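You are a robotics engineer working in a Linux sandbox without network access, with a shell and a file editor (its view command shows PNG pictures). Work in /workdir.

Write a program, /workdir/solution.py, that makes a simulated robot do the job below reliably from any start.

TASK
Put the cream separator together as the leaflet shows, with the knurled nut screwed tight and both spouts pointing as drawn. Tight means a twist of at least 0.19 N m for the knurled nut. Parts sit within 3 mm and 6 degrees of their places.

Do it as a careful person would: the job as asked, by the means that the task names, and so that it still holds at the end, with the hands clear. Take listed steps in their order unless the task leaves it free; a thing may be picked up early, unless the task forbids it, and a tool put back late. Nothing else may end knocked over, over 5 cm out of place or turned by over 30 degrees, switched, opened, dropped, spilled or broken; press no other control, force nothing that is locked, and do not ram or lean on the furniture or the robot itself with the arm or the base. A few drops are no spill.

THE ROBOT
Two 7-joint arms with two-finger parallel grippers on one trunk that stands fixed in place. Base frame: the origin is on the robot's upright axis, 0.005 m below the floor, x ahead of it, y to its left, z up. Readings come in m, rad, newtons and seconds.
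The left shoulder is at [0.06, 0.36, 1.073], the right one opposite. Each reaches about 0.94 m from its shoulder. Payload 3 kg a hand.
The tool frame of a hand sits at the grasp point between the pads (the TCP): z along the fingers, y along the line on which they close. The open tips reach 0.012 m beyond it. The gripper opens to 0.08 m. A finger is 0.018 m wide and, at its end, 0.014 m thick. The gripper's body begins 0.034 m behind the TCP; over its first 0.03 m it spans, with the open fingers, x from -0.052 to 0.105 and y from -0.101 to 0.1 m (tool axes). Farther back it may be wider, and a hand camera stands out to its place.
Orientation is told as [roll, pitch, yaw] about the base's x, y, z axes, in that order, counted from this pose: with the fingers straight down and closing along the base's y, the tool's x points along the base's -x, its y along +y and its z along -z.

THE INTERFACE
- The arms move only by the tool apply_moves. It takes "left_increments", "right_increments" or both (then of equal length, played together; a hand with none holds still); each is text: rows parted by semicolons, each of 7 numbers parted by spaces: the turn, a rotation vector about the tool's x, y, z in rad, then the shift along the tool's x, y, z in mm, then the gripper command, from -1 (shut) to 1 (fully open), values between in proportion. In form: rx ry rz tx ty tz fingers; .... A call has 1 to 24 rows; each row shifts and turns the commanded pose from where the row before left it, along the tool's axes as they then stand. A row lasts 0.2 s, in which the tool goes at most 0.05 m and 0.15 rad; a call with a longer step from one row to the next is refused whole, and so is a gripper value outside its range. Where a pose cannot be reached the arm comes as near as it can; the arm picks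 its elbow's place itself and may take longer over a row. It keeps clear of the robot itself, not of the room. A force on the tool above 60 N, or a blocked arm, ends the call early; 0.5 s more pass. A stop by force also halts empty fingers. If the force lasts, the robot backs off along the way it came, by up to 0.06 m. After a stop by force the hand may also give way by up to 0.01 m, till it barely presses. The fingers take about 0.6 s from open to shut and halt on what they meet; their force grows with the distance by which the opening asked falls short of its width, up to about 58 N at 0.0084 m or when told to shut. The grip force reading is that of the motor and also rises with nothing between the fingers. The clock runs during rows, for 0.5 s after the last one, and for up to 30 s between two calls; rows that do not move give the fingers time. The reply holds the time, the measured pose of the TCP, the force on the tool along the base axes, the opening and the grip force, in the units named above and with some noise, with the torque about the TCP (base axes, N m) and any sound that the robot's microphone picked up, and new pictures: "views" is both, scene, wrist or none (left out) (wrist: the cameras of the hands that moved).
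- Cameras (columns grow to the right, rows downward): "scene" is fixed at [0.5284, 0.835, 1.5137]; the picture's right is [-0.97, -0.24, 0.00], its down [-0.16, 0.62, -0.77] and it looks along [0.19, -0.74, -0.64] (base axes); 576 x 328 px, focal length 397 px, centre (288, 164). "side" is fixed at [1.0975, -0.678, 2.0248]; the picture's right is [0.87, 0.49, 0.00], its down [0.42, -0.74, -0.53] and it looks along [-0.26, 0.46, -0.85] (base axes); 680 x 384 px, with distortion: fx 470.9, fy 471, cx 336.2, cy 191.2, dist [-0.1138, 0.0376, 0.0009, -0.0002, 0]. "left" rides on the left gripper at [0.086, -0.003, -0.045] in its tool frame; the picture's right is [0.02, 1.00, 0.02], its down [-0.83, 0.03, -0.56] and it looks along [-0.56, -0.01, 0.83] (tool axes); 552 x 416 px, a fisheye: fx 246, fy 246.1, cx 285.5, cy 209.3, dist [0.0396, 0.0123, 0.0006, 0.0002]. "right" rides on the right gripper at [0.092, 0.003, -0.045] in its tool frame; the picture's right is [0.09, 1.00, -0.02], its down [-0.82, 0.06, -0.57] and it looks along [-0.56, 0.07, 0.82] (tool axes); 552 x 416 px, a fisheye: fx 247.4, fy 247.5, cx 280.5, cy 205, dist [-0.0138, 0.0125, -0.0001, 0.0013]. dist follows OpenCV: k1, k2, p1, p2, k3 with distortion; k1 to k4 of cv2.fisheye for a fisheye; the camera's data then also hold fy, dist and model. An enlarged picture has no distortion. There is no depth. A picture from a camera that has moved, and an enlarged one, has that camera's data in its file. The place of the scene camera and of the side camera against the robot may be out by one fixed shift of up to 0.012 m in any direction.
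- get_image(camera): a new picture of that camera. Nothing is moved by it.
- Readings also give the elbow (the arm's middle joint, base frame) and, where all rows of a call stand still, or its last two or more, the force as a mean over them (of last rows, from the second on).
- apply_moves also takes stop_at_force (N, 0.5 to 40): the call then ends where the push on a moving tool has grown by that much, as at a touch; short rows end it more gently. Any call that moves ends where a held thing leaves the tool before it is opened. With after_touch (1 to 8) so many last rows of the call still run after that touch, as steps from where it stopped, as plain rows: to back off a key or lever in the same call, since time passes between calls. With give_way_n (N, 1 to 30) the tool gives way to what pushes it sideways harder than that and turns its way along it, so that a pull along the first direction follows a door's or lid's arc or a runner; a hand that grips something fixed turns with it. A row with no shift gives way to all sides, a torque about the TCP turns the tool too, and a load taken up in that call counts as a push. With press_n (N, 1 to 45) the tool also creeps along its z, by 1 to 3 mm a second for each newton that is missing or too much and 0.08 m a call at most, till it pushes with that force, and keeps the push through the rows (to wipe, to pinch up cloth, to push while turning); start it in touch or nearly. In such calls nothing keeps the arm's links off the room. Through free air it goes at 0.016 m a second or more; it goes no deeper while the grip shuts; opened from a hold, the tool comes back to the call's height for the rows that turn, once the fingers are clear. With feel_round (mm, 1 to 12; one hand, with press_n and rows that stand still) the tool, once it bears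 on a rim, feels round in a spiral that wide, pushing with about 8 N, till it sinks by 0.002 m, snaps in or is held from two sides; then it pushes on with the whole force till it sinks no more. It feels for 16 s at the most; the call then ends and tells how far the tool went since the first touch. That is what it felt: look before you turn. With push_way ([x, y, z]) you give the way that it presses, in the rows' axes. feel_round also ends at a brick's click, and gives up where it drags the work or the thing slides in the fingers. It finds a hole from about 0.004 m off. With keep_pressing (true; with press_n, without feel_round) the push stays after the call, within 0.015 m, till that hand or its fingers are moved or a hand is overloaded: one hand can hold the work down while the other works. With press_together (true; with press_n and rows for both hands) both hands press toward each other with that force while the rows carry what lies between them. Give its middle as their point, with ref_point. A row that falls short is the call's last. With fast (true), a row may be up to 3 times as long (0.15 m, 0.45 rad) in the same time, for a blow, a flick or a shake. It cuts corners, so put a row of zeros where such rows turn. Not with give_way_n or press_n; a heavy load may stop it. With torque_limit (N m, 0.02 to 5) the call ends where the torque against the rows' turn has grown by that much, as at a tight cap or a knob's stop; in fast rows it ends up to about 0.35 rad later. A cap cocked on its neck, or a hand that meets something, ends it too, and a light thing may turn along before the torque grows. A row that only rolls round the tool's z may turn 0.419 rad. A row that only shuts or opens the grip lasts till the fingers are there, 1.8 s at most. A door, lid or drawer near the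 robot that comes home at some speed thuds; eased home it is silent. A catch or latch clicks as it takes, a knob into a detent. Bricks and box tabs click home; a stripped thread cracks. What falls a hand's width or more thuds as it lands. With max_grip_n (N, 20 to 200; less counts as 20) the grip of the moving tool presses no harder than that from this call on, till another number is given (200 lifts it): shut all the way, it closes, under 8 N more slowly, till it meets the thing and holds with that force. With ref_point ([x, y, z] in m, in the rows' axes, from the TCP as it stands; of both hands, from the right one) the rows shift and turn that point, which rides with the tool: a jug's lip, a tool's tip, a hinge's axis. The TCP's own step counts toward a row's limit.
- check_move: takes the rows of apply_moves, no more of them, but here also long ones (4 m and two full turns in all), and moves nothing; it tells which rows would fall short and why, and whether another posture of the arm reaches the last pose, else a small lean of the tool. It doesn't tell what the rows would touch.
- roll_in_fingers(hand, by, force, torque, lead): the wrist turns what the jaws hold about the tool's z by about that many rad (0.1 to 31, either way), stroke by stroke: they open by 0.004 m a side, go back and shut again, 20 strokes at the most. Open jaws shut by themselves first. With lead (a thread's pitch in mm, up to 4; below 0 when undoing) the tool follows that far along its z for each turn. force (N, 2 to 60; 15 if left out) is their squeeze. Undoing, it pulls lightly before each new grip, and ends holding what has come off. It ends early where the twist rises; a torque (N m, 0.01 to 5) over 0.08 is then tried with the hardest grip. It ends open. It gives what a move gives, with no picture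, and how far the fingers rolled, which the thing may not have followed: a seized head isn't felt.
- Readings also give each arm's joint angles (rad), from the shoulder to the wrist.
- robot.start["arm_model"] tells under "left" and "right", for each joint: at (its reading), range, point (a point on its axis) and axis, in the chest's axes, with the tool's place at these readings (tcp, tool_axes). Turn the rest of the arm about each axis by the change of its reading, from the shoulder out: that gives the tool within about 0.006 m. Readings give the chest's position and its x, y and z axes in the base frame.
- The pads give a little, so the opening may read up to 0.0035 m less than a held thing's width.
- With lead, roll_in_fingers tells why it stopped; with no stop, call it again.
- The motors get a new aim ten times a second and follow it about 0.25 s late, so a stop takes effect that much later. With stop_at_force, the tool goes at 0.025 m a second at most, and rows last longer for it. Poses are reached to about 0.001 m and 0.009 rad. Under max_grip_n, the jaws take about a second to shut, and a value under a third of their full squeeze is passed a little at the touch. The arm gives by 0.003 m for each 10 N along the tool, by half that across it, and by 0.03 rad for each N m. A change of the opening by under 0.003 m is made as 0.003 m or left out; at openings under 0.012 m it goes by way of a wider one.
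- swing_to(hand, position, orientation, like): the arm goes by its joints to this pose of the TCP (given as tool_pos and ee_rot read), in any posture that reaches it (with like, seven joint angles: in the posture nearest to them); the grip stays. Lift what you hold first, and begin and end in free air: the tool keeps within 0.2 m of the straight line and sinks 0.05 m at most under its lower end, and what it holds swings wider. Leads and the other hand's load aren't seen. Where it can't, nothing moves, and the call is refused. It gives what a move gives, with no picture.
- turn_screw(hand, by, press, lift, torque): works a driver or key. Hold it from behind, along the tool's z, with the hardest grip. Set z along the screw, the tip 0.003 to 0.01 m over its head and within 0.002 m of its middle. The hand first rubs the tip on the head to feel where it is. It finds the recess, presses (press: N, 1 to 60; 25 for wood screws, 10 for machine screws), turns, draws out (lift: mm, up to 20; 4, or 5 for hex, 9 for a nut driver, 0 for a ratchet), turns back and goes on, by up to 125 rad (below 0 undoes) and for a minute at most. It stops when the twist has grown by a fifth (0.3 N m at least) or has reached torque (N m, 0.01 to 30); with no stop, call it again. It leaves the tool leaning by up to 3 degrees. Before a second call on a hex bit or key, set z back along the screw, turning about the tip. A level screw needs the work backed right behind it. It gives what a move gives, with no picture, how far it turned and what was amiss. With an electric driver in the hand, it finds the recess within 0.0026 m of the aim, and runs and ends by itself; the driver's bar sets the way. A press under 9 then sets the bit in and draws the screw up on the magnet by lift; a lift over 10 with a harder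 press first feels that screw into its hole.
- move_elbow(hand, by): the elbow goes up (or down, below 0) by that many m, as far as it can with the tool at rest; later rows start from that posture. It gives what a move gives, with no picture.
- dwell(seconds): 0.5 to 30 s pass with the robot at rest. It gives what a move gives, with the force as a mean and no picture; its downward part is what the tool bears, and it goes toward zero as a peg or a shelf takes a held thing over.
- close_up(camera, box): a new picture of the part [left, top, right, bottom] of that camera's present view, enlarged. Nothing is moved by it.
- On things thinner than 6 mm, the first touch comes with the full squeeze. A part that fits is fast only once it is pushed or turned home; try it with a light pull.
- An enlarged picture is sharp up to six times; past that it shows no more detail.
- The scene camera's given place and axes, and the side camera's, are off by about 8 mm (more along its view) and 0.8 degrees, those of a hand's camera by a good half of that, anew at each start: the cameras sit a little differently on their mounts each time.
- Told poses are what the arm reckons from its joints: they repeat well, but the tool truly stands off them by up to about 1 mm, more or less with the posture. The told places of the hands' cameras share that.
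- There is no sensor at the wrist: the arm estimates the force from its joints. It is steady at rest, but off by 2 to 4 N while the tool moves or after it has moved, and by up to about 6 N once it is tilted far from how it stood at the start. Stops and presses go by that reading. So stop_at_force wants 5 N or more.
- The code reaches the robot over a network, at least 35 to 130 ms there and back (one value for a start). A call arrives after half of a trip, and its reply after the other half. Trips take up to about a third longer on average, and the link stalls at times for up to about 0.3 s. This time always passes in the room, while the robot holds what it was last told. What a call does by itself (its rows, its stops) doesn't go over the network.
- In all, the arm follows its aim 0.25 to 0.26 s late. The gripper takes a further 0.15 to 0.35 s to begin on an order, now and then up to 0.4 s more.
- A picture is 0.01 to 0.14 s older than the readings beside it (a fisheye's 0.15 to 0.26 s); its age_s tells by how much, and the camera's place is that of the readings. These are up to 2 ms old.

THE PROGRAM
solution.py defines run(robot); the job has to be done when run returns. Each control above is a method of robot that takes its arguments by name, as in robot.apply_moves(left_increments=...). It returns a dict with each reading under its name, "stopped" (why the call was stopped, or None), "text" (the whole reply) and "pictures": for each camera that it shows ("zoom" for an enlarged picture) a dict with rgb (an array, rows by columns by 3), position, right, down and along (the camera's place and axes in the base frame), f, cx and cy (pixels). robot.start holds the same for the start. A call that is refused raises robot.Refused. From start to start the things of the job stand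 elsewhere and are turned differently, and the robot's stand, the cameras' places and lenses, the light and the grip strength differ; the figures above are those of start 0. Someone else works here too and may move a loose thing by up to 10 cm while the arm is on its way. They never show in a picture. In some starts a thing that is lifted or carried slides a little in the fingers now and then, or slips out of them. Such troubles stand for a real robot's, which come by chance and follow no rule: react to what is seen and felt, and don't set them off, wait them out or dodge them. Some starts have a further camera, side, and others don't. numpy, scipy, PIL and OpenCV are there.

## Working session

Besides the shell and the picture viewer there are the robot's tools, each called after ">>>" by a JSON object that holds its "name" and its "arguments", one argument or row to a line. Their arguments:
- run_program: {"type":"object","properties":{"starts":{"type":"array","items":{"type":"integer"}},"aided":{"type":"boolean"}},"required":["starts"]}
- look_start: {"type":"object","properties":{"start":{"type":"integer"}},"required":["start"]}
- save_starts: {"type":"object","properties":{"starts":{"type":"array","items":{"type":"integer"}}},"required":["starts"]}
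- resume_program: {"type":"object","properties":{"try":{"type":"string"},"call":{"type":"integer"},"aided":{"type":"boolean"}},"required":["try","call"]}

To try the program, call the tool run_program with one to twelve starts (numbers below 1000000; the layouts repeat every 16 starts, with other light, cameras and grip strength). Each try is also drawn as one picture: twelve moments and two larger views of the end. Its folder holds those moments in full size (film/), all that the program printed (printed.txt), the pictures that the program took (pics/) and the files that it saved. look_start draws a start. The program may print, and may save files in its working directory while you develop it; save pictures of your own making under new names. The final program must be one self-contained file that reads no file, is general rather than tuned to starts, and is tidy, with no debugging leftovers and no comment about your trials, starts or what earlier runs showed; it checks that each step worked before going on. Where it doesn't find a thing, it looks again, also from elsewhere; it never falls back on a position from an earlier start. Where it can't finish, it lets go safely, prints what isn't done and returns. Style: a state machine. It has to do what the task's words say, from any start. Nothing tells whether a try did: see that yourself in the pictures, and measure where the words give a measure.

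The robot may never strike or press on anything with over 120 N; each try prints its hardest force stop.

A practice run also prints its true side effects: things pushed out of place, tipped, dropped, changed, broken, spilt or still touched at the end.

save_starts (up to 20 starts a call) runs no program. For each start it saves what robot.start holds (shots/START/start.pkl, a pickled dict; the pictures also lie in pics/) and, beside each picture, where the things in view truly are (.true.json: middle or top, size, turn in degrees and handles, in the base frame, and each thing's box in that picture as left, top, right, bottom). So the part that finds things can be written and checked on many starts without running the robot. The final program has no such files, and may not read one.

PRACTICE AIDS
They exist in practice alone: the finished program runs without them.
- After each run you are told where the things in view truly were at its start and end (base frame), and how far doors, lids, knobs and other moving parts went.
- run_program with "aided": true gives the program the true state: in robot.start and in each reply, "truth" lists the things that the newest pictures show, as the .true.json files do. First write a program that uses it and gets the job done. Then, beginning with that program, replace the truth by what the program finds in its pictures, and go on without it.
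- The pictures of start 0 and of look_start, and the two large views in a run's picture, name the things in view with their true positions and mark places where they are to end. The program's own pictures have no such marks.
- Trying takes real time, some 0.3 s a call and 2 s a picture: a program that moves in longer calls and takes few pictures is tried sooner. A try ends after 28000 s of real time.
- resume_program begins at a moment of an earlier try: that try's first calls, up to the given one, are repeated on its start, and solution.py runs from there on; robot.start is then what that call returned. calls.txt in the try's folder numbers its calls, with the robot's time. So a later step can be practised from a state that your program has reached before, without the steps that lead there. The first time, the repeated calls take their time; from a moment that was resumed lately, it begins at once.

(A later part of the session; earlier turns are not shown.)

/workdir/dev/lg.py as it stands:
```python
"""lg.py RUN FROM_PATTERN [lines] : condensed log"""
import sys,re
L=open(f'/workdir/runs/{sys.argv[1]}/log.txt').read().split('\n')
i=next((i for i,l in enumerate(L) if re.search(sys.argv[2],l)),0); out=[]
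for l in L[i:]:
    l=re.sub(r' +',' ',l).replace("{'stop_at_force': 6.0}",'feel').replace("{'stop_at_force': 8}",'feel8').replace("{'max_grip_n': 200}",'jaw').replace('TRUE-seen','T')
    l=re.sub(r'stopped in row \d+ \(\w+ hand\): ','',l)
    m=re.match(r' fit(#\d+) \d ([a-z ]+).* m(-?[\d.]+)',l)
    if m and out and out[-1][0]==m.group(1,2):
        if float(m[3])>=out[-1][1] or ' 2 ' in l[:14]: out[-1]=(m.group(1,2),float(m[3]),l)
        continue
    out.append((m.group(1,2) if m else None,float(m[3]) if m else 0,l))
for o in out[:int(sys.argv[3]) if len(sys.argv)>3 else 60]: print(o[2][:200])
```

>>> {"name": "run_program", "arguments": {
  "starts": [27,28,29,30,31,32,33,34,35,36,37,38],
  "aided": true
}}

```text
start 27: the program ran to its end; ended at 758 s after 401 calls; force stops 0; side effects: none; picture: runs/047_start27/film.png
truly, at the start (base frame, m): bowl bottom middle [0.583, 0.009, 0.788], turned -79.0 degrees; rubber ring middle [0.696, -0.185, 0.771]; cone disc middle [0.605, -0.123, 0.778], turned 12.0 degrees; cone disc middle [0.621, -0.2, 0.778], turned -150.0 degrees; cone disc middle [0.638, -0.278, 0.778], turned -97.0 degrees; cone disc middle [0.654, -0.355, 0.778], turned -159.0 degrees; top disc middle [0.679, -0.107, 0.784], turned -101.0 degrees; bowl hood middle [0.856, -0.012, 0.775], turned -116.0 degrees; milk spout middle [0.906, -0.162, 0.777], turned 70.0 degrees; cream spout middle [0.59, 0.382, 0.768], turned -55.0 degrees; float chamber middle [0.781, 0.198, 0.773], turned -78.0 degrees; float middle [0.576, 0.116, 0.765], turned -118.0 degrees; milk tank middle [0.787, 0.418, 0.79], turned -61.0 degrees; tap plug middle [0.72, -0.361, 0.803], turned -67.0 degrees; knurled nut middle [0.711, -0.277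, 0.766], turned -138.0 degrees; drying board middle [0.667, -0.231, 0.769], turned -78.0 degrees
truly, at the end (base frame, m): bowl bottom middle [0.708, 0.036, 0.864], turned -94.0 degrees; rubber ring middle [0.709, 0.037, 0.835]; cone disc middle [0.708, 0.037, 0.845], turned 0.0 degrees; cone disc middle [0.708, 0.037, 0.849], turned -150.0 degrees; cone disc middle [0.708, 0.037, 0.855], turned -73.0 degrees; cone disc middle [0.708, 0.037, 0.859], turned -133.0 degrees; top disc middle [0.708, 0.037, 0.87], turned -103.0 degrees; bowl hood middle [0.708, 0.037, 0.864], turned -119.0 degrees; milk spout middle [0.689, 0.068, 0.846], turned 122.0 degrees; cream spout middle [0.693, 0.006, 0.886], turned -116.0 degrees; float chamber middle [0.709, 0.038, 0.923], turned -90.0 degrees; float middle [0.708, 0.037, 0.929], turned -117.0 degrees; milk tank middle [0.71, 0.037, 0.982], turned -84.0 degrees; tap plug middle [0.71, 0.037, 0.989], turned -86.0 degrees; knurled nut middle [0.708, 0.036, 0.897], turned 31.0 degrees
done 15, real 997 s

start 28: the program ran to its end; ended at 1004 s after 484 calls; force stops 0; side effects: none; picture: runs/047_start28/film.png
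truly, at the start (base frame, m): bowl bottom middle [0.851, -0.15, 0.784], turned -83.0 degrees; rubber ring middle [0.616, -0.334, 0.768]; cone disc middle [0.555, -0.259, 0.774], turned 54.0 degrees; cone disc middle [0.547, -0.33, 0.774], turned 54.0 degrees; cone disc middle [0.538, -0.401, 0.774], turned -100.0 degrees; cone disc middle [0.529, -0.472, 0.774], turned -2.0 degrees; top disc middle [0.623, -0.267, 0.78], turned 25.0 degrees; bowl hood middle [0.716, 0.102, 0.772], turned -88.0 degrees; milk spout middle [0.676, 0.25, 0.773], turned -110.0 degrees; cream spout middle [0.781, -0.347, 0.766], turned 88.0 degrees; float chamber middle [0.85, 0.004, 0.77], turned -91.0 degrees; float middle [0.575, -0.064, 0.763], turned -133.0 degrees; milk tank middle [0.858, 0.293, 0.786], turned -82.0 degrees; tap plug middle [0.6, -0.46, 0.797], turned -125.0 degrees; knurled nut middle [0.61, -0.406, 0.764], turned 54.0 degrees; drying board middle [0.576, -0.37, 0.766], turned -97.0 degrees
truly, at the end (base frame, m): bowl bottom middle [0.708, -0.089, 0.852], turned -48.0 degrees; rubber ring middle [0.707, -0.089, 0.827]; cone disc middle [0.708, -0.089, 0.835], turned 53.0 degrees; cone disc middle [0.708, -0.089, 0.84], turned 58.0 degrees; cone disc middle [0.708, -0.089, 0.844], turned -92.0 degrees; cone disc middle [0.708, -0.089, 0.848], turned 28.0 degrees; top disc middle [0.708, -0.089, 0.858], turned 29.0 degrees; milk spout middle [0.696, -0.059, 0.836], turned 111.0 degrees; cream spout middle [0.688, -0.115, 0.872], turned -128.0 degrees; float chamber middle [0.709, -0.089, 0.906], turned -100.0 degrees; float middle [0.71, -0.089, 0.911], turned -141.0 degrees; milk tank middle [0.71, -0.089, 0.959], turned -106.0 degrees; tap plug middle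 [0.71, -0.089, 0.965], turned -99.0 degrees; knurled nut middle [0.708, -0.089, 0.882], turned -94.0 degrees
survey: the right arm was stopped on its way
done 15, real 1379 s

start 29: the program ran to its end; ended at 1292 s after 595 calls; force stops 0; side effects: none; picture: runs/047_start29/film.png
truly, at the start (base frame, m): bowl bottom middle [0.832, -0.195, 0.784], turned -113.0 degrees; rubber ring middle [0.643, -0.306, 0.767]; cone disc middle [0.589, -0.217, 0.774], turned 134.0 degrees; cone disc middle [0.573, -0.29, 0.774], turned -57.0 degrees; cone disc middle [0.557, -0.364, 0.774], turned -20.0 degrees; cone disc middle [0.542, -0.438, 0.774], turned 21.0 degrees; top disc middle [0.66, -0.232, 0.78], turned 90.0 degrees; bowl hood middle [0.581, -0.034, 0.772], turned -114.0 degrees; milk spout middle [0.677, 0.244, 0.773], turned -108.0 degrees; cream spout middle [0.847, -0.361, 0.765], turned 99.0 degrees; float chamber middle [0.826, 0.019, 0.77], turned -72.0 degrees; float middle [0.675, 0.011, 0.762], turned -101.0 degrees; milk tank middle [0.883, 0.248, 0.786], turned -95.0 degrees; tap plug middle [0.597, -0.439, 0.798], turned -40.0 degrees; knurled nut middle [0.612, -0.362, 0.763], turned -90.0 degrees; drying board middle [0.601, -0.335, 0.765], turned -102.0 degrees
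truly, at the end (base frame, m): bowl bottom middle [0.706, -0.087, 0.856], turned -106.0 degrees; rubber ring middle [0.706, -0.087, 0.829]; cone disc middle [0.706, -0.088, 0.851], turned -114.0 degrees; cone disc middle [0.706, -0.087, 0.838], turned -54.0 degrees; cone disc middle [0.706, -0.087, 0.842], turned 6.0 degrees; cone disc middle [0.706, -0.087, 0.846], turned 66.0 degrees; top disc middle [0.706, -0.087, 0.862], turned 96.0 degrees; bowl hood middle [0.706, -0.088, 0.855], turned -119.0 degrees; milk spout middle [0.693, -0.055, 0.839], turned 112.0 degrees; cream spout middle [0.686, -0.115, 0.878], turned -127.0 degrees; float chamber middle [0.706, -0.088, 0.913], turned -83.0 degrees; float middle [0.675, 0.011, 0.762], turned -101.0 degrees; milk tank middle [0.883, 0.248, 0.786], turned -95.0 degrees; tap plug middle [0.597, -0.439, 0.798], turned -40.0 degrees; knurled nut middle [0.706, -0.087, 0.888], turned -131.0 degrees
carry: the right arm was stopped on its way
carry: the right arm was stopped on its way
take: the milk spout didn't come up with the hand
carry: the right arm was stopped on its way
choose: the float can't be reached
choose: the float can't be reached
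choose: the float can't be reached
choose: the float can't be reached
choose: the float can't be reached
choose: the float can't be reached
choose: the float can't be reached
choose: the float can't be reached
choose: the float can't be reached
choose: the float can't be reached
choose: the float can't be reached
choose: the float can't be reached
choose: the float can't be reached
Not done: the float isn't in its place.
Not done: the milk tank isn't in its place.
Not done: the tap plug isn't in its place.
done 12, real 1580 s

start 30: the program ran to its end; ended at 168 s after 88 calls; force stops 0; side effects: none; picture: runs/047_start30/film.png
truly, at the start (base frame, m): bowl bottom middle [0.584, -0.136, 0.772], turned -142.0 degrees; rubber ring middle [0.621, -0.382, 0.755]; cone disc middle [0.563, -0.295, 0.762], turned -126.0 degrees; cone disc middle [0.551, -0.369, 0.762], turned 32.0 degrees; cone disc middle [0.54, -0.444, 0.762], turned -80.0 degrees; cone disc middle [0.528, -0.518, 0.762], turned 141.0 degrees; top disc middle [0.635, -0.306, 0.769], turned 31.0 degrees; bowl hood middle [0.8, -0.329, 0.76], turned -111.0 degrees; milk spout middle [0.645, 0.164, 0.761], turned -100.0 degrees; cream spout middle [0.806, -0.485, 0.753], turned 110.0 degrees; float chamber middle [0.808, 0.004, 0.758], turned -70.0 degrees; float middle [0.603, 0.002, 0.75], turned -121.0 degrees; milk tank middle [0.837, 0.159, 0.774], turned -124.0 degrees; tap plug middle [0.599, -0.529, 0.786], turned -161.0 degrees; knurled nut middle [0.62, -0.448, 0.751], turned -67.0 degrees; drying board middle [0.581, -0.412, 0.753], turned -99.0 degrees
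truly, at the end (base frame, m): bowl bottom middle [0.703, -0.159, 0.844], turned -155.0 degrees; rubber ring middle [0.621, -0.382, 0.755]; cone disc middle [0.563, -0.295, 0.762], turned -126.0 degrees; cone disc middle [0.551, -0.369, 0.762], turned 32.0 degrees; cone disc middle [0.54, -0.444, 0.762], turned -80.0 degrees; cone disc middle [0.528, -0.518, 0.762], turned 141.0 degrees; top disc middle [0.635, -0.306, 0.769], turned 31.0 degrees; bowl hood middle [0.8, -0.329, 0.76], turned -111.0 degrees; milk spout middle [0.645, 0.164, 0.761], turned -100.0 degrees; cream spout middle [0.806, -0.485, 0.753], turned 110.0 degrees; float chamber middle [0.808, 0.004, 0.758], turned -70.0 degrees; float middle [0.603, 0.002, 0.75], turned -121.0 degrees; milk tank middle [0.837, 0.159, 0.774], turned -124.0 degrees; tap plug middle [0.599, -0.529, 0.786], turned -161.0 degrees; knurled nut middle [0.62, -0.448, 0.751], turned -67.0 degrees; drying board middle [0.581, -0.412, 0.753], turned -99.0 degrees
clearance(apply(g.tool, g.hand.hull(g.opening)), self.obstacles(self.part)[1:])))
                                                                                                                                                                                             ~~~~~~~~~~~~~~^^^^^^^^^^^
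  File "solution.py", line 1021, in obstacles
    inside = any(body.shape in (FLOAT, PLUG) and apart(body.pose, self.built[0].pose) < 0.01
                 for body in without)
  File "solution.py", line 1021, in <genexpr>
    inside = any(body.shape in (FLOAT, PLUG) and apart(body.pose, self.built[0].pose) < 0.01
                 ^^^^^^^^^^
AttributeError: 'NoneType' object has no attribute 'shape'

done 1, real 209 s

start 31: the program ran to its end; ended at 630 s after 290 calls; force stops 0; side effects: none; picture: runs/047_start31/film.png
truly, at the start (base frame, m): bowl bottom middle [0.834, -0.003, 0.784], turned -87.0 degrees; rubber ring middle [0.683, -0.204, 0.767]; cone disc middle [0.601, -0.135, 0.774], turned -98.0 degrees; cone disc middle [0.61, -0.211, 0.774], turned -60.0 degrees; cone disc middle [0.62, -0.288, 0.774], turned 31.0 degrees; cone disc middle [0.63, -0.365, 0.774], turned 73.0 degrees; top disc middle [0.674, -0.125, 0.781], turned -129.0 degrees; bowl hood middle [0.576, 0.04, 0.772], turned -101.0 degrees; milk spout middle [0.849, -0.265, 0.773], turned 68.0 degrees; cream spout middle [0.573, 0.367, 0.765], turned -95.0 degrees; float chamber middle [0.754, 0.222, 0.77], turned -68.0 degrees; float middle [0.608, 0.214, 0.762], turned -79.0 degrees; milk tank middle [0.746, 0.396, 0.786], turned -94.0 degrees; tap plug middle [0.719, -0.334, 0.799], turned -175.0 degrees; knurled nut middle [0.686, -0.268, 0.763], turned -35.0 degrees; drying board middle [0.652, -0.245, 0.765], turned -83.0 degrees
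truly, at the end (base frame, m): bowl bottom middle [0.708, 0.054, 0.859], turned -83.0 degrees; rubber ring middle [0.688, -0.047, 0.749]; cone disc middle [0.601, -0.135, 0.774], turned -98.0 degrees; cone disc middle [0.61, -0.211, 0.774], turned -60.0 degrees; cone disc middle [0.62, -0.288, 0.774], turned 31.0 degrees; cone disc middle [0.63, -0.365, 0.774], turned 73.0 degrees; top disc middle [0.674, -0.125, 0.781], turned -129.0 degrees; bowl hood middle [0.576, 0.04, 0.772], turned -101.0 degrees; milk spout middle [0.849, -0.265, 0.773], turned 68.0 degrees; cream spout middle [0.573, 0.367, 0.765], turned -95.0 degrees; float chamber middle [0.754, 0.222, 0.77], turned -68.0 degrees; float middle [0.608, 0.214, 0.762], turned -79.0 degrees; milk tank middle [0.746, 0.396, 0.786], turned -94.0 degrees; tap plug middle [0.719, -0.334, 0.799], turned -175.0 degrees; knurled nut middle [0.686, -0.268, 0.763], turned -35.0 degrees
check: the rubber ring isn't seen on its seat
approach: the rubber ring is no longer where it was
approach: the rubber ring is no longer where it was
approach: the rubber ring is no longer where it was
approach: the rubber ring is no longer where it was
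approach: the rubber ring is no longer where it was
approach: the rubber ring is no longer where it was
approach: the rubber ring is no longer where it was
approach: the rubber ring is no longer where it was
approach: the rubber ring is no longer where it was
approach: the rubber ring is no longer where it was
approach: the rubber ring is no longer where it was
approach: the rubber ring is no longer where it was
Not done: the rubber ring isn't in its place.
Not done: the cone disc isn't in its place.
Not done: the cone disc isn't in its place.
Not done: the cone disc isn't in its place.
Not done: the cone disc isn't in its place.
Not done: the top disc isn't in its place.
Not done: the bowl hood isn't in its place.
Not done: the knurled nut isn't in its place.
Not done: the milk spout isn't in its place.
Not done: the cream spout isn't in its place.
Not done: the float chamber isn't in its place.
Not done: the float isn't in its place.
Not done: the milk tank isn't in its place.
Not done: the tap plug isn't in its place.
done 1, real 697 s

start 32: the program ran to its end; ended at 1111 s after 530 calls; force stops 0; side effects: none; picture: runs/047_start32/film.png
truly, at the start (base frame, m): bowl bottom middle [0.596, 0.048, 0.782], turned -91.0 degrees; rubber ring middle [0.678, -0.29, 0.766]; cone disc middle [0.615, -0.208, 0.772], turned -163.0 degrees; cone disc middle [0.607, -0.282, 0.772], turned -16.0 degrees; cone disc middle [0.599, -0.356, 0.772], turned -140.0 degrees; cone disc middle [0.591, -0.431, 0.772], turned -45.0 degrees; top disc middle [0.686, -0.216, 0.778], turned -99.0 degrees; bowl hood middle [0.84, -0.152, 0.77], turned -92.0 degrees; milk spout middle [0.634, 0.315, 0.771], turned -94.0 degrees; cream spout middle [0.887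, -0.293, 0.763], turned 75.0 degrees; float chamber middle [0.856, 0.062, 0.768], turned -142.0 degrees; float middle [0.578, 0.174, 0.76], turned -109.0 degrees; milk tank middle [0.849, 0.413, 0.784], turned -86.0 degrees; tap plug middle [0.648, -0.453, 0.796], turned -130.0 degrees; knurled nut middle [0.677, -0.378, 0.761], turned 103.0 degrees; drying board middle [0.639, -0.323, 0.763], turned -96.0 degrees
truly, at the end (base frame, m): bowl bottom middle [0.725, -0.003, 0.854], turned -100.0 degrees; rubber ring middle [0.726, -0.002, 0.827]; cone disc middle [0.725, -0.003, 0.835], turned -155.0 degrees; cone disc middle [0.725, -0.003, 0.839], turned -5.0 degrees; cone disc middle [0.725, -0.003, 0.844], turned -125.0 degrees; cone disc middle [0.725, -0.003, 0.848], turned -35.0 degrees; top disc middle [0.725, -0.003, 0.859], turned -95.0 degrees; bowl hood middle [0.725, -0.003, 0.854], turned -86.0 degrees; milk spout middle [0.708, 0.027, 0.837], turned 118.0 degrees; cream spout middle [0.708, -0.032, 0.875], turned -120.0 degrees; float chamber middle [0.726, -0.002, 0.909], turned -141.0 degrees; float middle [0.726, -0.002, 0.914], turned -115.0 degrees; milk tank middle [0.727, -0.002, 0.965], turned -116.0 degrees; tap plug middle [0.727, -0.002, 0.971], turned -92.0 degrees; knurled nut middle [0.725, -0.003, 0.885], turned -41.0 degrees
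take: the rubber ring isn't between the fingers
look_for: the rubber ring wasn't found
look_for: the rubber ring wasn't found
take: the rubber ring didn't come up with the hand
approach: the milk tank is no longer where it was
done 15, real 1442 s

start 33: the program ran to its end; ended at 944 s after 472 calls; force stops 0; side effects: none; picture: runs/047_start33/film.png
truly, at the start (base frame, m): bowl bottom middle [0.602, 0.013, 0.787], turned -122.0 degrees; rubber ring middle [0.695, -0.195, 0.77]; cone disc middle [0.608, -0.133, 0.777], turned 74.0 degrees; cone disc middle [0.622, -0.211, 0.777], turned -114.0 degrees; cone disc middle [0.636, -0.288, 0.777], turned -59.0 degrees; cone disc middle [0.65, -0.366, 0.777], turned 59.0 degrees; top disc middle [0.682, -0.12, 0.783], turned -108.0 degrees; bowl hood middle [0.892, -0.083, 0.775], turned -118.0 degrees; milk spout middle [0.838, 0.407, 0.776], turned -124.0 degrees; cream spout middle [0.884, -0.233, 0.767], turned 90.0 degrees; float chamber middle [0.851, 0.121, 0.772], turned -118.0 degrees; float middle [0.613, 0.094, 0.764], turned -50.0 degrees; milk tank middle [0.653, 0.322, 0.789], turned -128.0 degrees; tap plug middle [0.724, -0.352, 0.802], turned 161.0 degrees; knurled nut middle [0.691, -0.289, 0.765], turned 69.0 degrees; drying board middle [0.666, -0.243, 0.768], turned -80.0 degrees
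truly, at the end (base frame, m): bowl bottom middle [0.745, 0.018, 0.863], turned -161.0 degrees; rubber ring middle [0.745, 0.016, 0.834]; cone disc middle [0.745, 0.018, 0.843], turned 63.0 degrees; cone disc middle [0.745, 0.018, 0.848], turned -87.0 degrees; cone disc middle [0.745, 0.018, 0.852], turned -57.0 degrees; cone disc middle [0.745, 0.018, 0.857], turned 63.0 degrees; top disc middle [0.745, 0.018, 0.868], turned -117.0 degrees; bowl hood middle [0.745, 0.018, 0.862], turned -117.0 degrees; milk spout middle [0.729, 0.05, 0.845], turned 118.0 degrees; cream spout middle [0.728, -0.012, 0.885], turned -121.0 degrees; float chamber middle [0.746, 0.018, 0.922], turned -131.0 degrees; float middle [0.746, 0.018, 0.927], turned -52.0 degrees; milk tank middle [0.746, 0.018, 0.98], turned -147.0 degrees; tap plug middle [0.746, 0.017, 0.987], turned -92.0 degrees; knurled nut middle [0.745, 0.018, 0.896], turned -117.0 degrees
done 15, real 1474 s

start 34: the program ran to its end; ended at 1300 s after 624 calls; force stops 0; side effects: none; picture: runs/047_start34/film.png
truly, at the start (base frame, m): bowl bottom middle [0.832, -0.001, 0.786], turned -68.0 degrees; rubber ring middle [0.701, -0.127, 0.768]; cone disc middle [0.603, -0.076, 0.775], turned -106.0 degrees; cone disc middle [0.628, -0.153, 0.775], turned -73.0 degrees; cone disc middle [0.652, -0.229, 0.775], turned 9.0 degrees; cone disc middle [0.676, -0.306, 0.775], turned 77.0 degrees; top disc middle [0.677, -0.052, 0.782], turned 56.0 degrees; bowl hood middle [0.575, 0.141, 0.773], turned -101.0 degrees; milk spout middle [0.726, 0.514, 0.774], turned -84.0 degrees; cream spout middle [0.896, -0.234, 0.765], turned 132.0 degrees; float chamber middle [0.799, 0.225, 0.771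], turned -120.0 degrees; float middle [0.663, 0.212, 0.762], turned -92.0 degrees; milk tank middle [0.573, 0.398, 0.788], turned -77.0 degrees; tap plug middle [0.746, -0.26, 0.801], turned 52.0 degrees; knurled nut middle [0.719, -0.214, 0.763], turned -35.0 degrees; drying board middle [0.677, -0.179, 0.766], turned -72.0 degrees
truly, at the end (base frame, m): bowl bottom middle [0.713, 0.099, 0.863], turned -30.0 degrees; rubber ring middle [0.712, 0.099, 0.833]; cone disc middle [0.712, 0.1, 0.843], turned -86.0 degrees; cone disc middle [0.712, 0.1, 0.848], turned -56.0 degrees; cone disc middle [0.712, 0.099, 0.853], turned 47.0 degrees; cone disc middle [0.712, 0.099, 0.858], turned 107.0 degrees; top disc middle [0.712, 0.1, 0.87], turned 75.0 degrees; bowl hood middle [0.713, 0.099, 0.863], turned -104.0 degrees; milk spout middle [0.69, 0.127, 0.845], turned 130.0 degrees; cream spout middle [0.7, 0.065, 0.885], turned -110.0 degrees; float chamber middle [0.711, 0.1, 0.923], turned -127.0 degrees; float middle [0.663, 0.212, 0.762], turned -92.0 degrees; milk tank middle [0.573, 0.398, 0.788], turned -77.0 degrees; tap plug middle [0.746, -0.258, 0.801], turned 52.0 degrees; knurled nut middle [0.713, 0.099, 0.897], turned 119.0 degrees
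choose: the float can't be reached
choose: the float can't be reached
choose: the float can't be reached
choose: the float can't be reached
choose: the float can't be reached
look_for: the float wasn't found
choose: the float can't be reached
choose: the float can't be reached
look_for: the float wasn't found
choose: the float can't be reached
choose: the float can't be reached
choose: the float can't be reached
choose: the float can't be reached
Not done: the float isn't in its place.
Not done: the milk tank isn't in its place.
Not done: the tap plug isn't in its place.
done 12, real 1492 s

start 35: the program ran to its end; ended at 819 s after 410 calls; force stops 0; side effects: none; picture: runs/047_start35/film.png
truly, at the start (base frame, m): bowl bottom middle [0.808, -0.12, 0.783], turned -103.0 degrees; rubber ring middle [0.656, -0.249, 0.768]; cone disc middle [0.596, -0.171, 0.773], turned 55.0 degrees; cone disc middle [0.587, -0.242, 0.773], turned -154.0 degrees; cone disc middle [0.577, -0.313, 0.773], turned -177.0 degrees; cone disc middle [0.567, -0.384, 0.773], turned 41.0 degrees; top disc middle [0.664, -0.18, 0.78], turned -149.0 degrees; bowl hood middle [0.677, 0.063, 0.771], turned -52.0 degrees; milk spout middle [0.624, 0.255, 0.772], turned -74.0 degrees; cream spout middle [0.818, -0.274, 0.765], turned 73.0 degrees; float chamber middle [0.804, 0.166, 0.77], turned -70.0 degrees; float middle [0.583, 0.092, 0.762], turned -98.0 degrees; milk tank middle [0.82, 0.363, 0.785], turned -99.0 degrees; tap plug middle [0.649, -0.378, 0.796], turned -48.0 degrees; knurled nut middle [0.666, -0.307, 0.763], turned -131.0 degrees; drying board middle [0.616, -0.282, 0.765], turned -98.0 degrees
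truly, at the end (base frame, m): bowl bottom middle [0.725, -0.048, 0.852], turned -102.0 degrees; rubber ring middle [0.725, -0.048, 0.826]; cone disc middle [0.724, -0.048, 0.834], turned 51.0 degrees; cone disc middle [0.724, -0.048, 0.838], turned -159.0 degrees; cone disc middle [0.724, -0.048, 0.843], turned -175.0 degrees; cone disc middle [0.724, -0.048, 0.847], turned 65.0 degrees; top disc middle [0.724, -0.047, 0.858], turned -145.0 degrees; bowl hood middle [0.724, -0.047, 0.852], turned -67.0 degrees; milk spout middle [0.711, -0.018, 0.835], turned 117.0 degrees; cream spout middle [0.709, -0.075, 0.872], turned -122.0 degrees; float chamber middle [0.726, -0.047, 0.905], turned -88.0 degrees; float middle [0.727, -0.047, 0.91], turned -103.0 degrees; milk tank middle [0.728, -0.047, 0.958], turned -132.0 degrees; tap plug middle [0.728, -0.047, 0.964], turned -93.0 degrees; knurled nut middle [0.725, -0.048, 0.882], turned 16.0 degrees
done 15, real 1383 s

start 36: the program ran to its end; ended at 1028 s after 534 calls; force stops 0; side effects: none; picture: runs/047_start36/film.png
truly, at the start (base frame, m): bowl bottom middle [0.802, -0.149, 0.766], turned -74.0 degrees; rubber ring middle [0.659, -0.235, 0.751]; cone disc middle [0.592, -0.162, 0.756], turned -86.0 degrees; cone disc middle [0.59, -0.234, 0.756], turned 134.0 degrees; cone disc middle [0.588, -0.305, 0.756], turned 61.0 degrees; cone disc middle [0.587, -0.377, 0.756], turned 67.0 degrees; top disc middle [0.661, -0.164, 0.763], turned -118.0 degrees; bowl hood middle [0.596, -0.041, 0.754], turned -68.0 degrees; milk spout middle [0.864, -0.318, 0.755], turned -55.0 degrees; cream spout middle [0.645, 0.304, 0.748], turned 57.0 degrees; float chamber middle [0.786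, 0.108, 0.753], turned -65.0 degrees; float middle [0.67, 0.101, 0.745], turned -91.0 degrees; milk tank middle [0.783, 0.288, 0.768], turned -94.0 degrees; tap plug middle [0.658, -0.359, 0.779], turned 159.0 degrees; knurled nut middle [0.647, -0.301, 0.746], turned -72.0 degrees; drying board middle [0.624, -0.27, 0.748], turned -91.0 degrees
truly, at the end (base frame, m): bowl bottom middle [0.724, -0.036, 0.834], turned -101.0 degrees; rubber ring middle [0.724, -0.036, 0.809]; cone disc middle [0.724, -0.036, 0.817], turned -91.0 degrees; cone disc middle [0.724, -0.036, 0.821], turned 119.0 degrees; cone disc middle [0.724, -0.036, 0.825], turned 59.0 degrees; cone disc middle [0.724, -0.036, 0.829], turned 89.0 degrees; top disc middle [0.724, -0.036, 0.839], turned -121.0 degrees; bowl hood middle [0.725, -0.036, 0.834], turned -77.0 degrees; milk spout middle [0.713, -0.006, 0.818], turned 113.0 degrees; cream spout middle [0.707, -0.061, 0.854], turned -127.0 degrees; float chamber middle [0.726, -0.034, 0.888], turned -83.0 degrees; float middle [0.726, -0.034, 0.893], turned -92.0 degrees; milk tank middle [0.726, -0.035, 0.941], turned -112.0 degrees; tap plug middle [0.726, -0.035, 0.947], turned -93.0 degrees; knurled nut middle [0.724, -0.036, 0.864], turned 174.0 degrees
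approach: the milk spout is no longer where it was
carry: the right arm was stopped on its way
done 15, real 1896 s

start 37: the program ran to its end; ended at 1176 s after 609 calls; force stops 0; side effects: none; picture: runs/047_start37/film.png
truly, at the start (base frame, m): bowl bottom middle [0.751, -0.285, 0.783], turned -137.0 degrees; rubber ring middle [0.551, -0.433, 0.768]; cone disc middle [0.496, -0.358, 0.774], turned -102.0 degrees; cone disc middle [0.489, -0.427, 0.774], turned -109.0 degrees; cone disc middle [0.482, -0.496, 0.774], turned -102.0 degrees; cone disc middle [0.475, -0.565, 0.774], turned 77.0 degrees; top disc middle [0.562, -0.364, 0.78], turned -168.0 degrees; bowl hood middle [0.592, -0.056, 0.772], turned -100.0 degrees; milk spout middle [0.66, 0.17, 0.773], turned -125.0 degrees; cream spout middle [0.781, -0.479, 0.766], turned 54.0 degrees; float chamber middle [0.844, 0.001, 0.77], turned -124.0 degrees; float middle [0.695, -0.008, 0.763], turned -90.0 degrees; milk tank middle [0.843, 0.18, 0.785], turned -91.0 degrees; tap plug middle [0.568, -0.562, 0.796], turned 147.0 degrees; knurled nut middle [0.54, -0.514, 0.764], turned -92.0 degrees; drying board middle [0.519, -0.465, 0.766], turned -96.0 degrees
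truly, at the end (base frame, m): bowl bottom middle [0.68, -0.191, 0.85], turned -172.0 degrees; rubber ring middle [0.68, -0.191, 0.825]; cone disc middle [0.68, -0.191, 0.833], turned -96.0 degrees; cone disc middle [0.68, -0.191, 0.837], turned -95.0 degrees; cone disc middle [0.68, -0.192, 0.841], turned -77.0 degrees; cone disc middle [0.68, -0.192, 0.845], turned 103.0 degrees; top disc middle [0.68, -0.192, 0.855], turned -167.0 degrees; bowl hood middle [0.68, -0.192, 0.85], turned -129.0 degrees; milk spout middle [0.672, -0.161, 0.834], turned 106.0 degrees; cream spout middle [0.66, -0.214, 0.869], turned -134.0 degrees; float chamber middle [0.682, -0.191, 0.901], turned -138.0 degrees; float middle [0.683, -0.19, 0.906], turned -104.0 degrees; milk tank middle [0.682, -0.191, 0.953], turned -82.0 degrees; tap plug middle [0.682, -0.19, 0.959], turned -104.0 degrees; knurled nut middle [0.68, -0.191, 0.879], turned -80.0 degrees; drying board middle [0.52, -0.465, 0.766], turned -96.0 degrees
carry: the left arm was stopped on its way
approach: the tap plug is no longer where it was
approach: the tap plug is no longer where it was
approach: the tap plug is no longer where it was
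done 15, real 1632 s

start 38: the program ran to its end; ended at 1346 s after 702 calls; force stops 0; side effects: none; picture: runs/047_start38/film.png
truly, at the start (base frame, m): bowl bottom middle [0.847, -0.061, 0.783], turned -55.0 degrees; rubber ring middle [0.696, -0.184, 0.768]; cone disc middle [0.616, -0.129, 0.774], turned 1.0 degrees; cone disc middle [0.63, -0.197, 0.774], turned 7.0 degrees; cone disc middle [0.644, -0.265, 0.774], turned -62.0 degrees; cone disc middle [0.658, -0.333, 0.774], turned -27.0 degrees; top disc middle [0.682, -0.116, 0.78], turned -93.0 degrees; bowl hood middle [0.608, -0.019, 0.772], turned -109.0 degrees; milk spout middle [0.617, 0.287, 0.773], turned -104.0 degrees; cream spout middle [0.918, -0.231, 0.765], turned 73.0 degrees; float chamber middle [0.795, 0.184, 0.77], turned -70.0 degrees; float middle [0.6, 0.068, 0.763], turned -88.0 degrees; milk tank middle [0.778, 0.333, 0.785], turned -99.0 degrees; tap plug middle [0.723, -0.32, 0.796], turned -174.0 degrees; knurled nut middle [0.716, -0.255, 0.764], turned -43.0 degrees; drying board middle [0.67, -0.225, 0.766], turned -78.0 degrees
truly, at the end (base frame, m): bowl bottom middle [0.745, -0.003, 0.85], turned -95.0 degrees; cone disc middle [0.745, -0.003, 0.832], turned -13.0 degrees; cone disc middle [0.745, -0.003, 0.836], turned 17.0 degrees; cone disc middle [0.745, -0.003, 0.84], turned -73.0 degrees; cone disc middle [0.745, -0.003, 0.844], turned -13.0 degrees; top disc middle [0.745, -0.003, 0.854], turned -103.0 degrees; bowl hood middle [0.745, -0.003, 0.85], turned -124.0 degrees; milk spout middle [0.73, 0.024, 0.834], turned 121.0 degrees; cream spout middle [0.731, -0.03, 0.869], turned -120.0 degrees; float chamber middle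 [0.748, -0.003, 0.901], turned -81.0 degrees; float middle [0.748, -0.003, 0.906], turned -84.0 degrees; milk tank middle [0.749, -0.003, 0.953], turned -126.0 degrees; tap plug middle [0.75, -0.002, 0.959], turned -88.0 degrees
take: the rubber ring isn't between the fingers
look_for: the rubber ring wasn't found
Not done: the tap plug isn't in its place.
done 14, real 2205 s
```

```bash
cd /workdir/dev && for s in 28 29 36 37; do echo == $s; grep -B2 "PRINT.*\(stopped on\|come up\)" ../runs/047_start$s/log.txt | sed 's/  */ /g' | cut -c1-420; done
```

```text
== 28
@46 t75 r91 survey bowl bottom left
 #77 {} [901.9 -7.2 842. ] F [0.2, 0.8, 0.3] Tz 0.05 o 0.08 0.1 right hand out of reach, approached as far as the arm can: row 5 (row 5: the arm is stretched; short by 0.021 m and 0.0 rad)
PRINT survey: the right arm was stopped on its way
== 29
@91 t190 r236 carry bowl bottom right
 #92 {} [ 821.2 -185.1 907.4] F [-0.8, 0.4, -1.0] Tz 0.01 o 0.0 4.9 stopped in row 3 (right hand): the held thing left the tool; the commanded pose is now the measured one
PRINT carry: the right arm was stopped on its way
--
@144 t280 r351 carry cone disc right
 #145 {} [705.5 -86.1 927.5] F [1.3, 0.0, -0.4] Tz -0.08 o 0.0378 0.0 stopped in row 10 (right hand): the held thing left the tool; the commanded pose is now the measured one
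PRINT carry: the right arm was stopped on its way
--
 #343 {'max_grip_n': 200} [720. 233.3 801. ] F [0.4, -1.2, 1.1] Tz -0.04 o 0.0063 45.6 
 #344 {'stop_at_force': 25} [720.2 233.1 832.2] F [-0.6, -1.5, 0.2] Tz -0.02 o 0.0 35.4 stopped in row 7 (left hand): the held thing left the tool; the commanded pose is now the measured one
PRINT take: the milk spout didn't come up with the hand
--
@378 t794 r1161 carry cream spout right
 #379 {} [ 793.2 -256.4 919.3] F [0.5, -0.7, -1.0] Tz -0.13 o 0.0 35.5 stopped in row 13 (right hand): the held thing left the tool; the commanded pose is now the measured one
PRINT carry: the right arm was stopped on its way
== 36
@300 t587 r1359 carry milk spout right
 #301 {} [ 831.5 -334.7 888.6] F [1.7, -2.5, 0.1] Tz -0.08 o 0.0 37.4 stopped in row 4 (right hand): the held thing left the tool; the commanded pose is now the measured one
PRINT carry: the right arm was stopped on its way
== 37
@377 t753 r1081 carry milk tank left
 #378 {} [710.1 33.1 973.9] F [0.1, 0.2, -0.2] Tz -0.1 o 0.0 41.8 heard: thud | stopped in row 11 (left hand): the held thing left the tool; the commanded pose is now the measured one
PRINT carry: the left arm was stopped on its way
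```

```bash
cd /workdir/dev && python3 lg.py 047_start38 "line_up milk spout" 150 | grep -v -E "approach|choose|take|grip |feel8|carry" | cut -c1-170 | head -90
```

```text
@331 t666 r1265 line_up milk spout left
 fit#332 1 milk spout [748.1 -2.1 906.8] h122.4 t0.8 m0.64 T [-0.4 -0.1 0.1] yaw 122.0 tilt 1 z [0.906, 0.956]
 fit#332 1 base [745.4 -3.1 749.3] h0.0 t0.0 m0.54 
 in hand: shift [ 0.3 0.2 -0.6] turn [-0.6 0.2 0.1]
@332 t666 r1268 lower milk spout left
 #338 {'stop_at_force': 6} [697.1 -12.1 860.6] F [-1.6, 0.9, 0.6] Tz 0.16 o 0.0073 65.6 touch
@338 t679 r1278 let_go milk spout left
 #339 jaw [697.1 -12.1 860.6] F [-1.5, 0.5, 0.4] Tz 0.14 o 0.0123 0.1 
 #340 {'stop_at_force': 25} [696.8 -11.6 911.1] F [0.3, 1.0, -2.0] Tz 0.14 o 0.0123 0.0 
@340 t683 r1281 check milk spout left
 fit#342 1 milk spout [745.5 -3.2 810.2] h122.7 t0.2 m0.77 T [-1. -0.2 -0.2] yaw 122.0 tilt 0 z [0.81, 0.858]
 fit#346 1 cream spout [ 909.3 -260.7 749.9] h73.1 t0.0 m0.80 T [-0.4 -0.2 -1.5] yaw 73.0 tilt 0 z [0.749, 0.782]
 fit#348 2 cream spout [ 909.5 -260.7 749.3] h73.0 t0.0 m0.79 T [-0.6 -0.1 -0.9] yaw 73.0 tilt 0 z [0.749, 0.782]
 #355 jaw [ 868.8 -229.2 780.2] F [0.4, -0.6, -0.8] Tz -0.14 o 0.0068 66.0 
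 #356 {'stop_at_force': 25} [ 869. -229.4 810.3] F [-0.2, -1.4, -2.0] Tz -0.09 o 0.0068 66.2 
@358 t718 r1308 line_up cream spout right
 fit#359 1 cream spout [744.9 0.1 912.1] h-117.7 t7.5 m0.69 T [-0.6 0.1 0.1] yaw -118.0 tilt 8 z [0.9, 0.954]
 fit#359 1 milk spout [745.5 -4. 809.8] h123.0 t0.0 m0.69 T [-1. 0.5 0.2] yaw 122.0 tilt 0 z [0.81, 0.858]
 in hand: shift [ 0.4 -2.6 -7.6] turn [ 7.8 0.4 -0.8]
@359 t718 r1310 lower cream spout right
 #362 {'stop_at_force': 6} [776.4 -40.6 883.5] F [1.2, -0.7, 4.0] Tz -0.2 o 0.0068 66.2 
@362 t725 r1316 let_go cream spout right
 #363 jaw [776.3 -40.6 883.8] F [2.1, 0.1, -0.2] Tz -0.28 o 0.0119 0.0 
 #364 {'stop_at_force': 25} [776. -39.8 931.2] F [-0.4, -0.7, -1.9] Tz -0.19 o 0.0119 0.1 
@364 t729 r1320 check cream spout right
 fit#366 1 cream spout [745.2 -3.2 853. ] h-118.8 t0.3 m0.83 T [-0. -0.5 -0.5] yaw -119.0 tilt 0 z [0.852, 0.886]
 fit#370 1 float chamber [795.5 183.7 749.2] h0.0 t0.0 m0.84 T [-0.5 0.3 -0.5] yaw -70.0 tilt 0 z [0.749, 0.791]
 fit#372 2 float chamber [795.5 183.9 748.9] h0.0 t0.0 m0.69 T [-0.5 0.1 -0.1] yaw -70.0 tilt 0 z [0.749, 0.791]
 #376 jaw [749.2 171.1 798.3] F [-1.5, -0.8, 1.8] Tz 0.14 o 0.0029 65.9 
 #377 {'stop_at_force': 25} [749. 171.4 828.5] F [-1.4, 0.8, -2.2] Tz 0.19 o 0.0029 66.2 
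@378 t760 r1344 line_up float chamber left
 fit#379 1 float chamber [744.7 -2.9 909.7] h-12.8 t1.1 m0.72 T [-0.3 -0. 0.1] yaw -82.0 tilt 1 z [0.909, 0.953]
 fit#379 1 cream spout [744.8 -3. 852.7] h-117.9 t0.0 m0.74 T [ 0.3 -0.7 -0.3] yaw -119.0 tilt 0 z [0.852, 0.886]
 in hand: shift [ 0.5 0.3 -1.5] turn [-0.9 -0.1 -0.2]
@379 t760 r1345 lower float chamber left
 #382 {'stop_at_force': 6} [698.2 -5.3 929.5] F [-1.0, 0.8, 3.4] Tz 0.29 o 0.0029 66.9 
@382 t764 r1349 let_go float chamber left
 #383 jaw [698.1 -5.2 929.5] F [-0.7, 0.5, -0.3] Tz 0.29 o 0.0075 0.0 
 #384 {'stop_at_force': 25} [697.7 -5.8 976.6] F [-0.6, 0.6, -1.4] Tz 0.09 o 0.0075 0.1 
@384 t768 r1353 check float chamber left
 fit#386 1 float chamber [744.8 -2.4 880.4] h-12.2 t0.1 m0.82 T [ 0.2 -0.6 -0.7] yaw -82.0 tilt 0 z [0.88, 0.923]
 fit#388 1 float [599.5 68.5 749. ] h0.0 t0.0 m0.83 T [ 0.5 -0.5 0.2] yaw -88.0 tilt 0 z [0.749, 0.777]
 fit#390 2 float [599.5 68.6 748.9] h0.0 t0.0 m0.75 T [ 0.5 -0.6 0.2] yaw -88.0 tilt 0 z [0.749, 0.777]
 #393 {'max_grip_n': 40} [599. 68.5 777.3] F [1.0, 0.4, 0.9] Tz 0.29 o 0.0114 38.3 
 #394 {'stop_at_force': 25} [599.6 69.1 807. ] F [-2.4, 0.5, -0.5] Tz 0.22 o 0.0114 38.0 
@395 t786 r1369 line_up float left
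 fit#396 1 float [745.5 -4. 945.5] h1.6 t1.2 m0.68 T [ 0.7 -0.1 -0.3] yaw -86.0 tilt 0 z [0.945, 0.973]
 fit#397 1 float chamber [744.9 -2.8 880. ] h-12.9 t0.0 m0.76 T [ 0.1 -0.2 -0.2] yaw -82.0 tilt 0 z [0.88, 0.923]
 in hand: shift [-0.7 0.1 -0.5] turn [ 0. -1.1 0.4]
@397 t786 r1373 lower float left
 #403 {'stop_at_force': 6} [745. -3.1 920.6] F [-1.0, -0.4, 1.8] Tz 0.13 o 0.0114 38.3 touch
@403 t796 r1381 let_go float left
 #404 jaw [745. -3.1 920.6] F [-1.0, -0.4, 1.6] Tz 0.14 o 0.0244 0.1 
 #405 {'stop_at_force': 25} [744.9 -2.6 970.3] F [-0.3, -1.3, -1.8] Tz 0.07 o 0.0244 0.0 
@405 t800 r1384 check float left
 fit#407 1 float [746. -3.1 892.1] h0.8 t0.1 m0.70 T [-0. 0.1 0. ] yaw -85.0 tilt 0 z [0.892, 0.92]
 fit#409 1 milk tank [778. 333.2 749.9] h0.0 t0.0 m0.72 T [-0. -0.2 -0.9] yaw -99.0 tilt 0 z [0.749, 0.821]
 fit#411 2 milk tank [778.6 333. 748.9] h0.0 t0.0 m0.57 T [-0.6 -0. 0.1] yaw -99.0 tilt 0 z [0.749, 0.821]
 #415 jaw [759.2 406.7 812.9] F [1.4, 0.2, 1.6] Tz 0.18 o 0.0033 66.2 
 #416 {'stop_at_force': 25} [758.7 407.5 842.4] F [-1.7, 0.6, -4.9] Tz 0.11 o 0.0033 66.0 
@417 t821 r1404 line_up milk tank left
 fit#418 1 milk tank [744.1 -2.6 990.5] h-29.6 t1.0 m0.70 T [ 0.1 0.1 -0.5] yaw -127.0 tilt 1 z [0.989, 1.063]
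 fit#418 1 float chamber [745.6 -3.1 880. ] h-12.9 t0.0 m0.63 T [ 0.4 0.1 -0.2] yaw -82.0 tilt 0 z [0.88, 0.923]
 in hand: shift [0.4 1. 0. ] turn [-0.9 -0.2 1.6]
@418 t821 r1406 lower milk tank left
 #422 {'stop_at_force': 6} [761.6 72. 980.8] F [-1.2, 0.7, -0.6] Tz 0.05 o 0.0033 66.0 touch
@422 t828 r1414 let_go milk tank left
 #423 jaw [761.6 72. 980.9] F [-0.7, 0.4, -0.4] Tz 0.18 o 0.0066 0.1 
 #424 {'stop_at_force': 25} [ 761.7 72.2 1031. ] F [-1.7, 1.7, -2.2] Tz -0.05 o 0.0066 0.0 
@424 t832 r1417 check milk tank left
 fit#426 1 milk tank [745.3 -2.8 918.4] h-29.3 t0.3 m0.69 T [-0.5 -0.1 -1.4] yaw -126.0 tilt 0 z [0.917, 0.989]
 fit#430 1 tap plug [ 723.7 -320.5 758.1] h6.3 t0.0 m0.81 T [-0.7 -0.5 0.1] yaw -174.0 tilt 0 z [0.758, 0.834]
 fit#432 2 tap plug [ 723.5 -320.6 758.5] h6.4 t0.0 m0.74 T [-0.5 -0.4 -0.4] yaw -174.0 tilt 0 z [0.758, 0.834]
 #436 {'max_grip_n': 40} [ 723.4 -320. 831.4] F [0.8, -1.1, -1.5] Tz 0.03 o 0.0103 36.2 
 #437 {'stop_at_force': 25} [ 724.1 -321. 861.2] F [0.1, -1.1, -0.8] Tz -0.02 o 0.0103 37.1 
@438 t862 r1441 line_up tap plug right
 fit#439 1 tap plug [ 746.1 -3. 1012.1] h92.2 t0.2 m0.77 T [0. 0.1 0.1] yaw -88.0 tilt 0 z [1.012, 1.088]
 fit#440 1 milk tank [745.1 -3. 916.9] h-27.9 t0.0 m0.50 T [-0.1 -0. 0.1] yaw -126.0 tilt 0 z [0.917, 0.989]
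 in hand: shift [ 0.3 -0. -0.2] turn [ 0.2 -0.3 -0.3]
@440 t862 r1444 lower tap plug right
 #443 {'stop_at_force': 6} [ 745.3 -2.8 1013.1] F [0.6, -0.7, -0.2] Tz 0.08 o 0.0103 36.6 touch
 #444 {'stop_at_force': 12} [ 744.9 -2.9 1012.9] F [0.8, -0.3, -1.4] Tz 0.07 o 0.0103 36.4 touch
 #445 {'press_n': 10, 'push_way': [0.2181181873547503, -0.0050530040199055215, 0.9759092803613733], 'feel_round': 3} [ 745.1 -0.5 1008.7] F [-2.4, -1.5, 9.3] Tz -0.17 o 0
 #446 {'stop_at_force': 12} [ 745.1 -0.8 1007.6] F [-1.1, -0.6, 0.6] Tz -0.21 o 0.0103 36.7 touch
@446 t889 r1563 press_home tap plug right
 #447 {'press_n': 30, 'push_way': [0.2113930501202891, -0.008796491459684863, 0.9773615503480995]} [ 745.5 -0.3 1007.4] F [-5.0, -3.8, 30.4] Tz -0.15 o 0.0103 37.5 
 #448 {'press_n': 44, 'push_way': [0.21627739302430377, -1.3877787807814457e-17, 0.9763319564915462]} [745.4 -0.1 993.9] F [-8.3, -4.2, 43.4] Tz 0.01 o 0.0103 37.1 
@448 t894 r1584 let_go tap plug right
 #449 jaw [746.2 0.1 993.8] F [-0.5, -1.0, -0.4] Tz -0.01 o 0.0233 0.0 
 #450 {'stop_at_force': 25} [ 744.8 -0. 1014.7] F [-0.1, -0.6, -2.1] Tz -0.26 o 0.0233 0.1 
```

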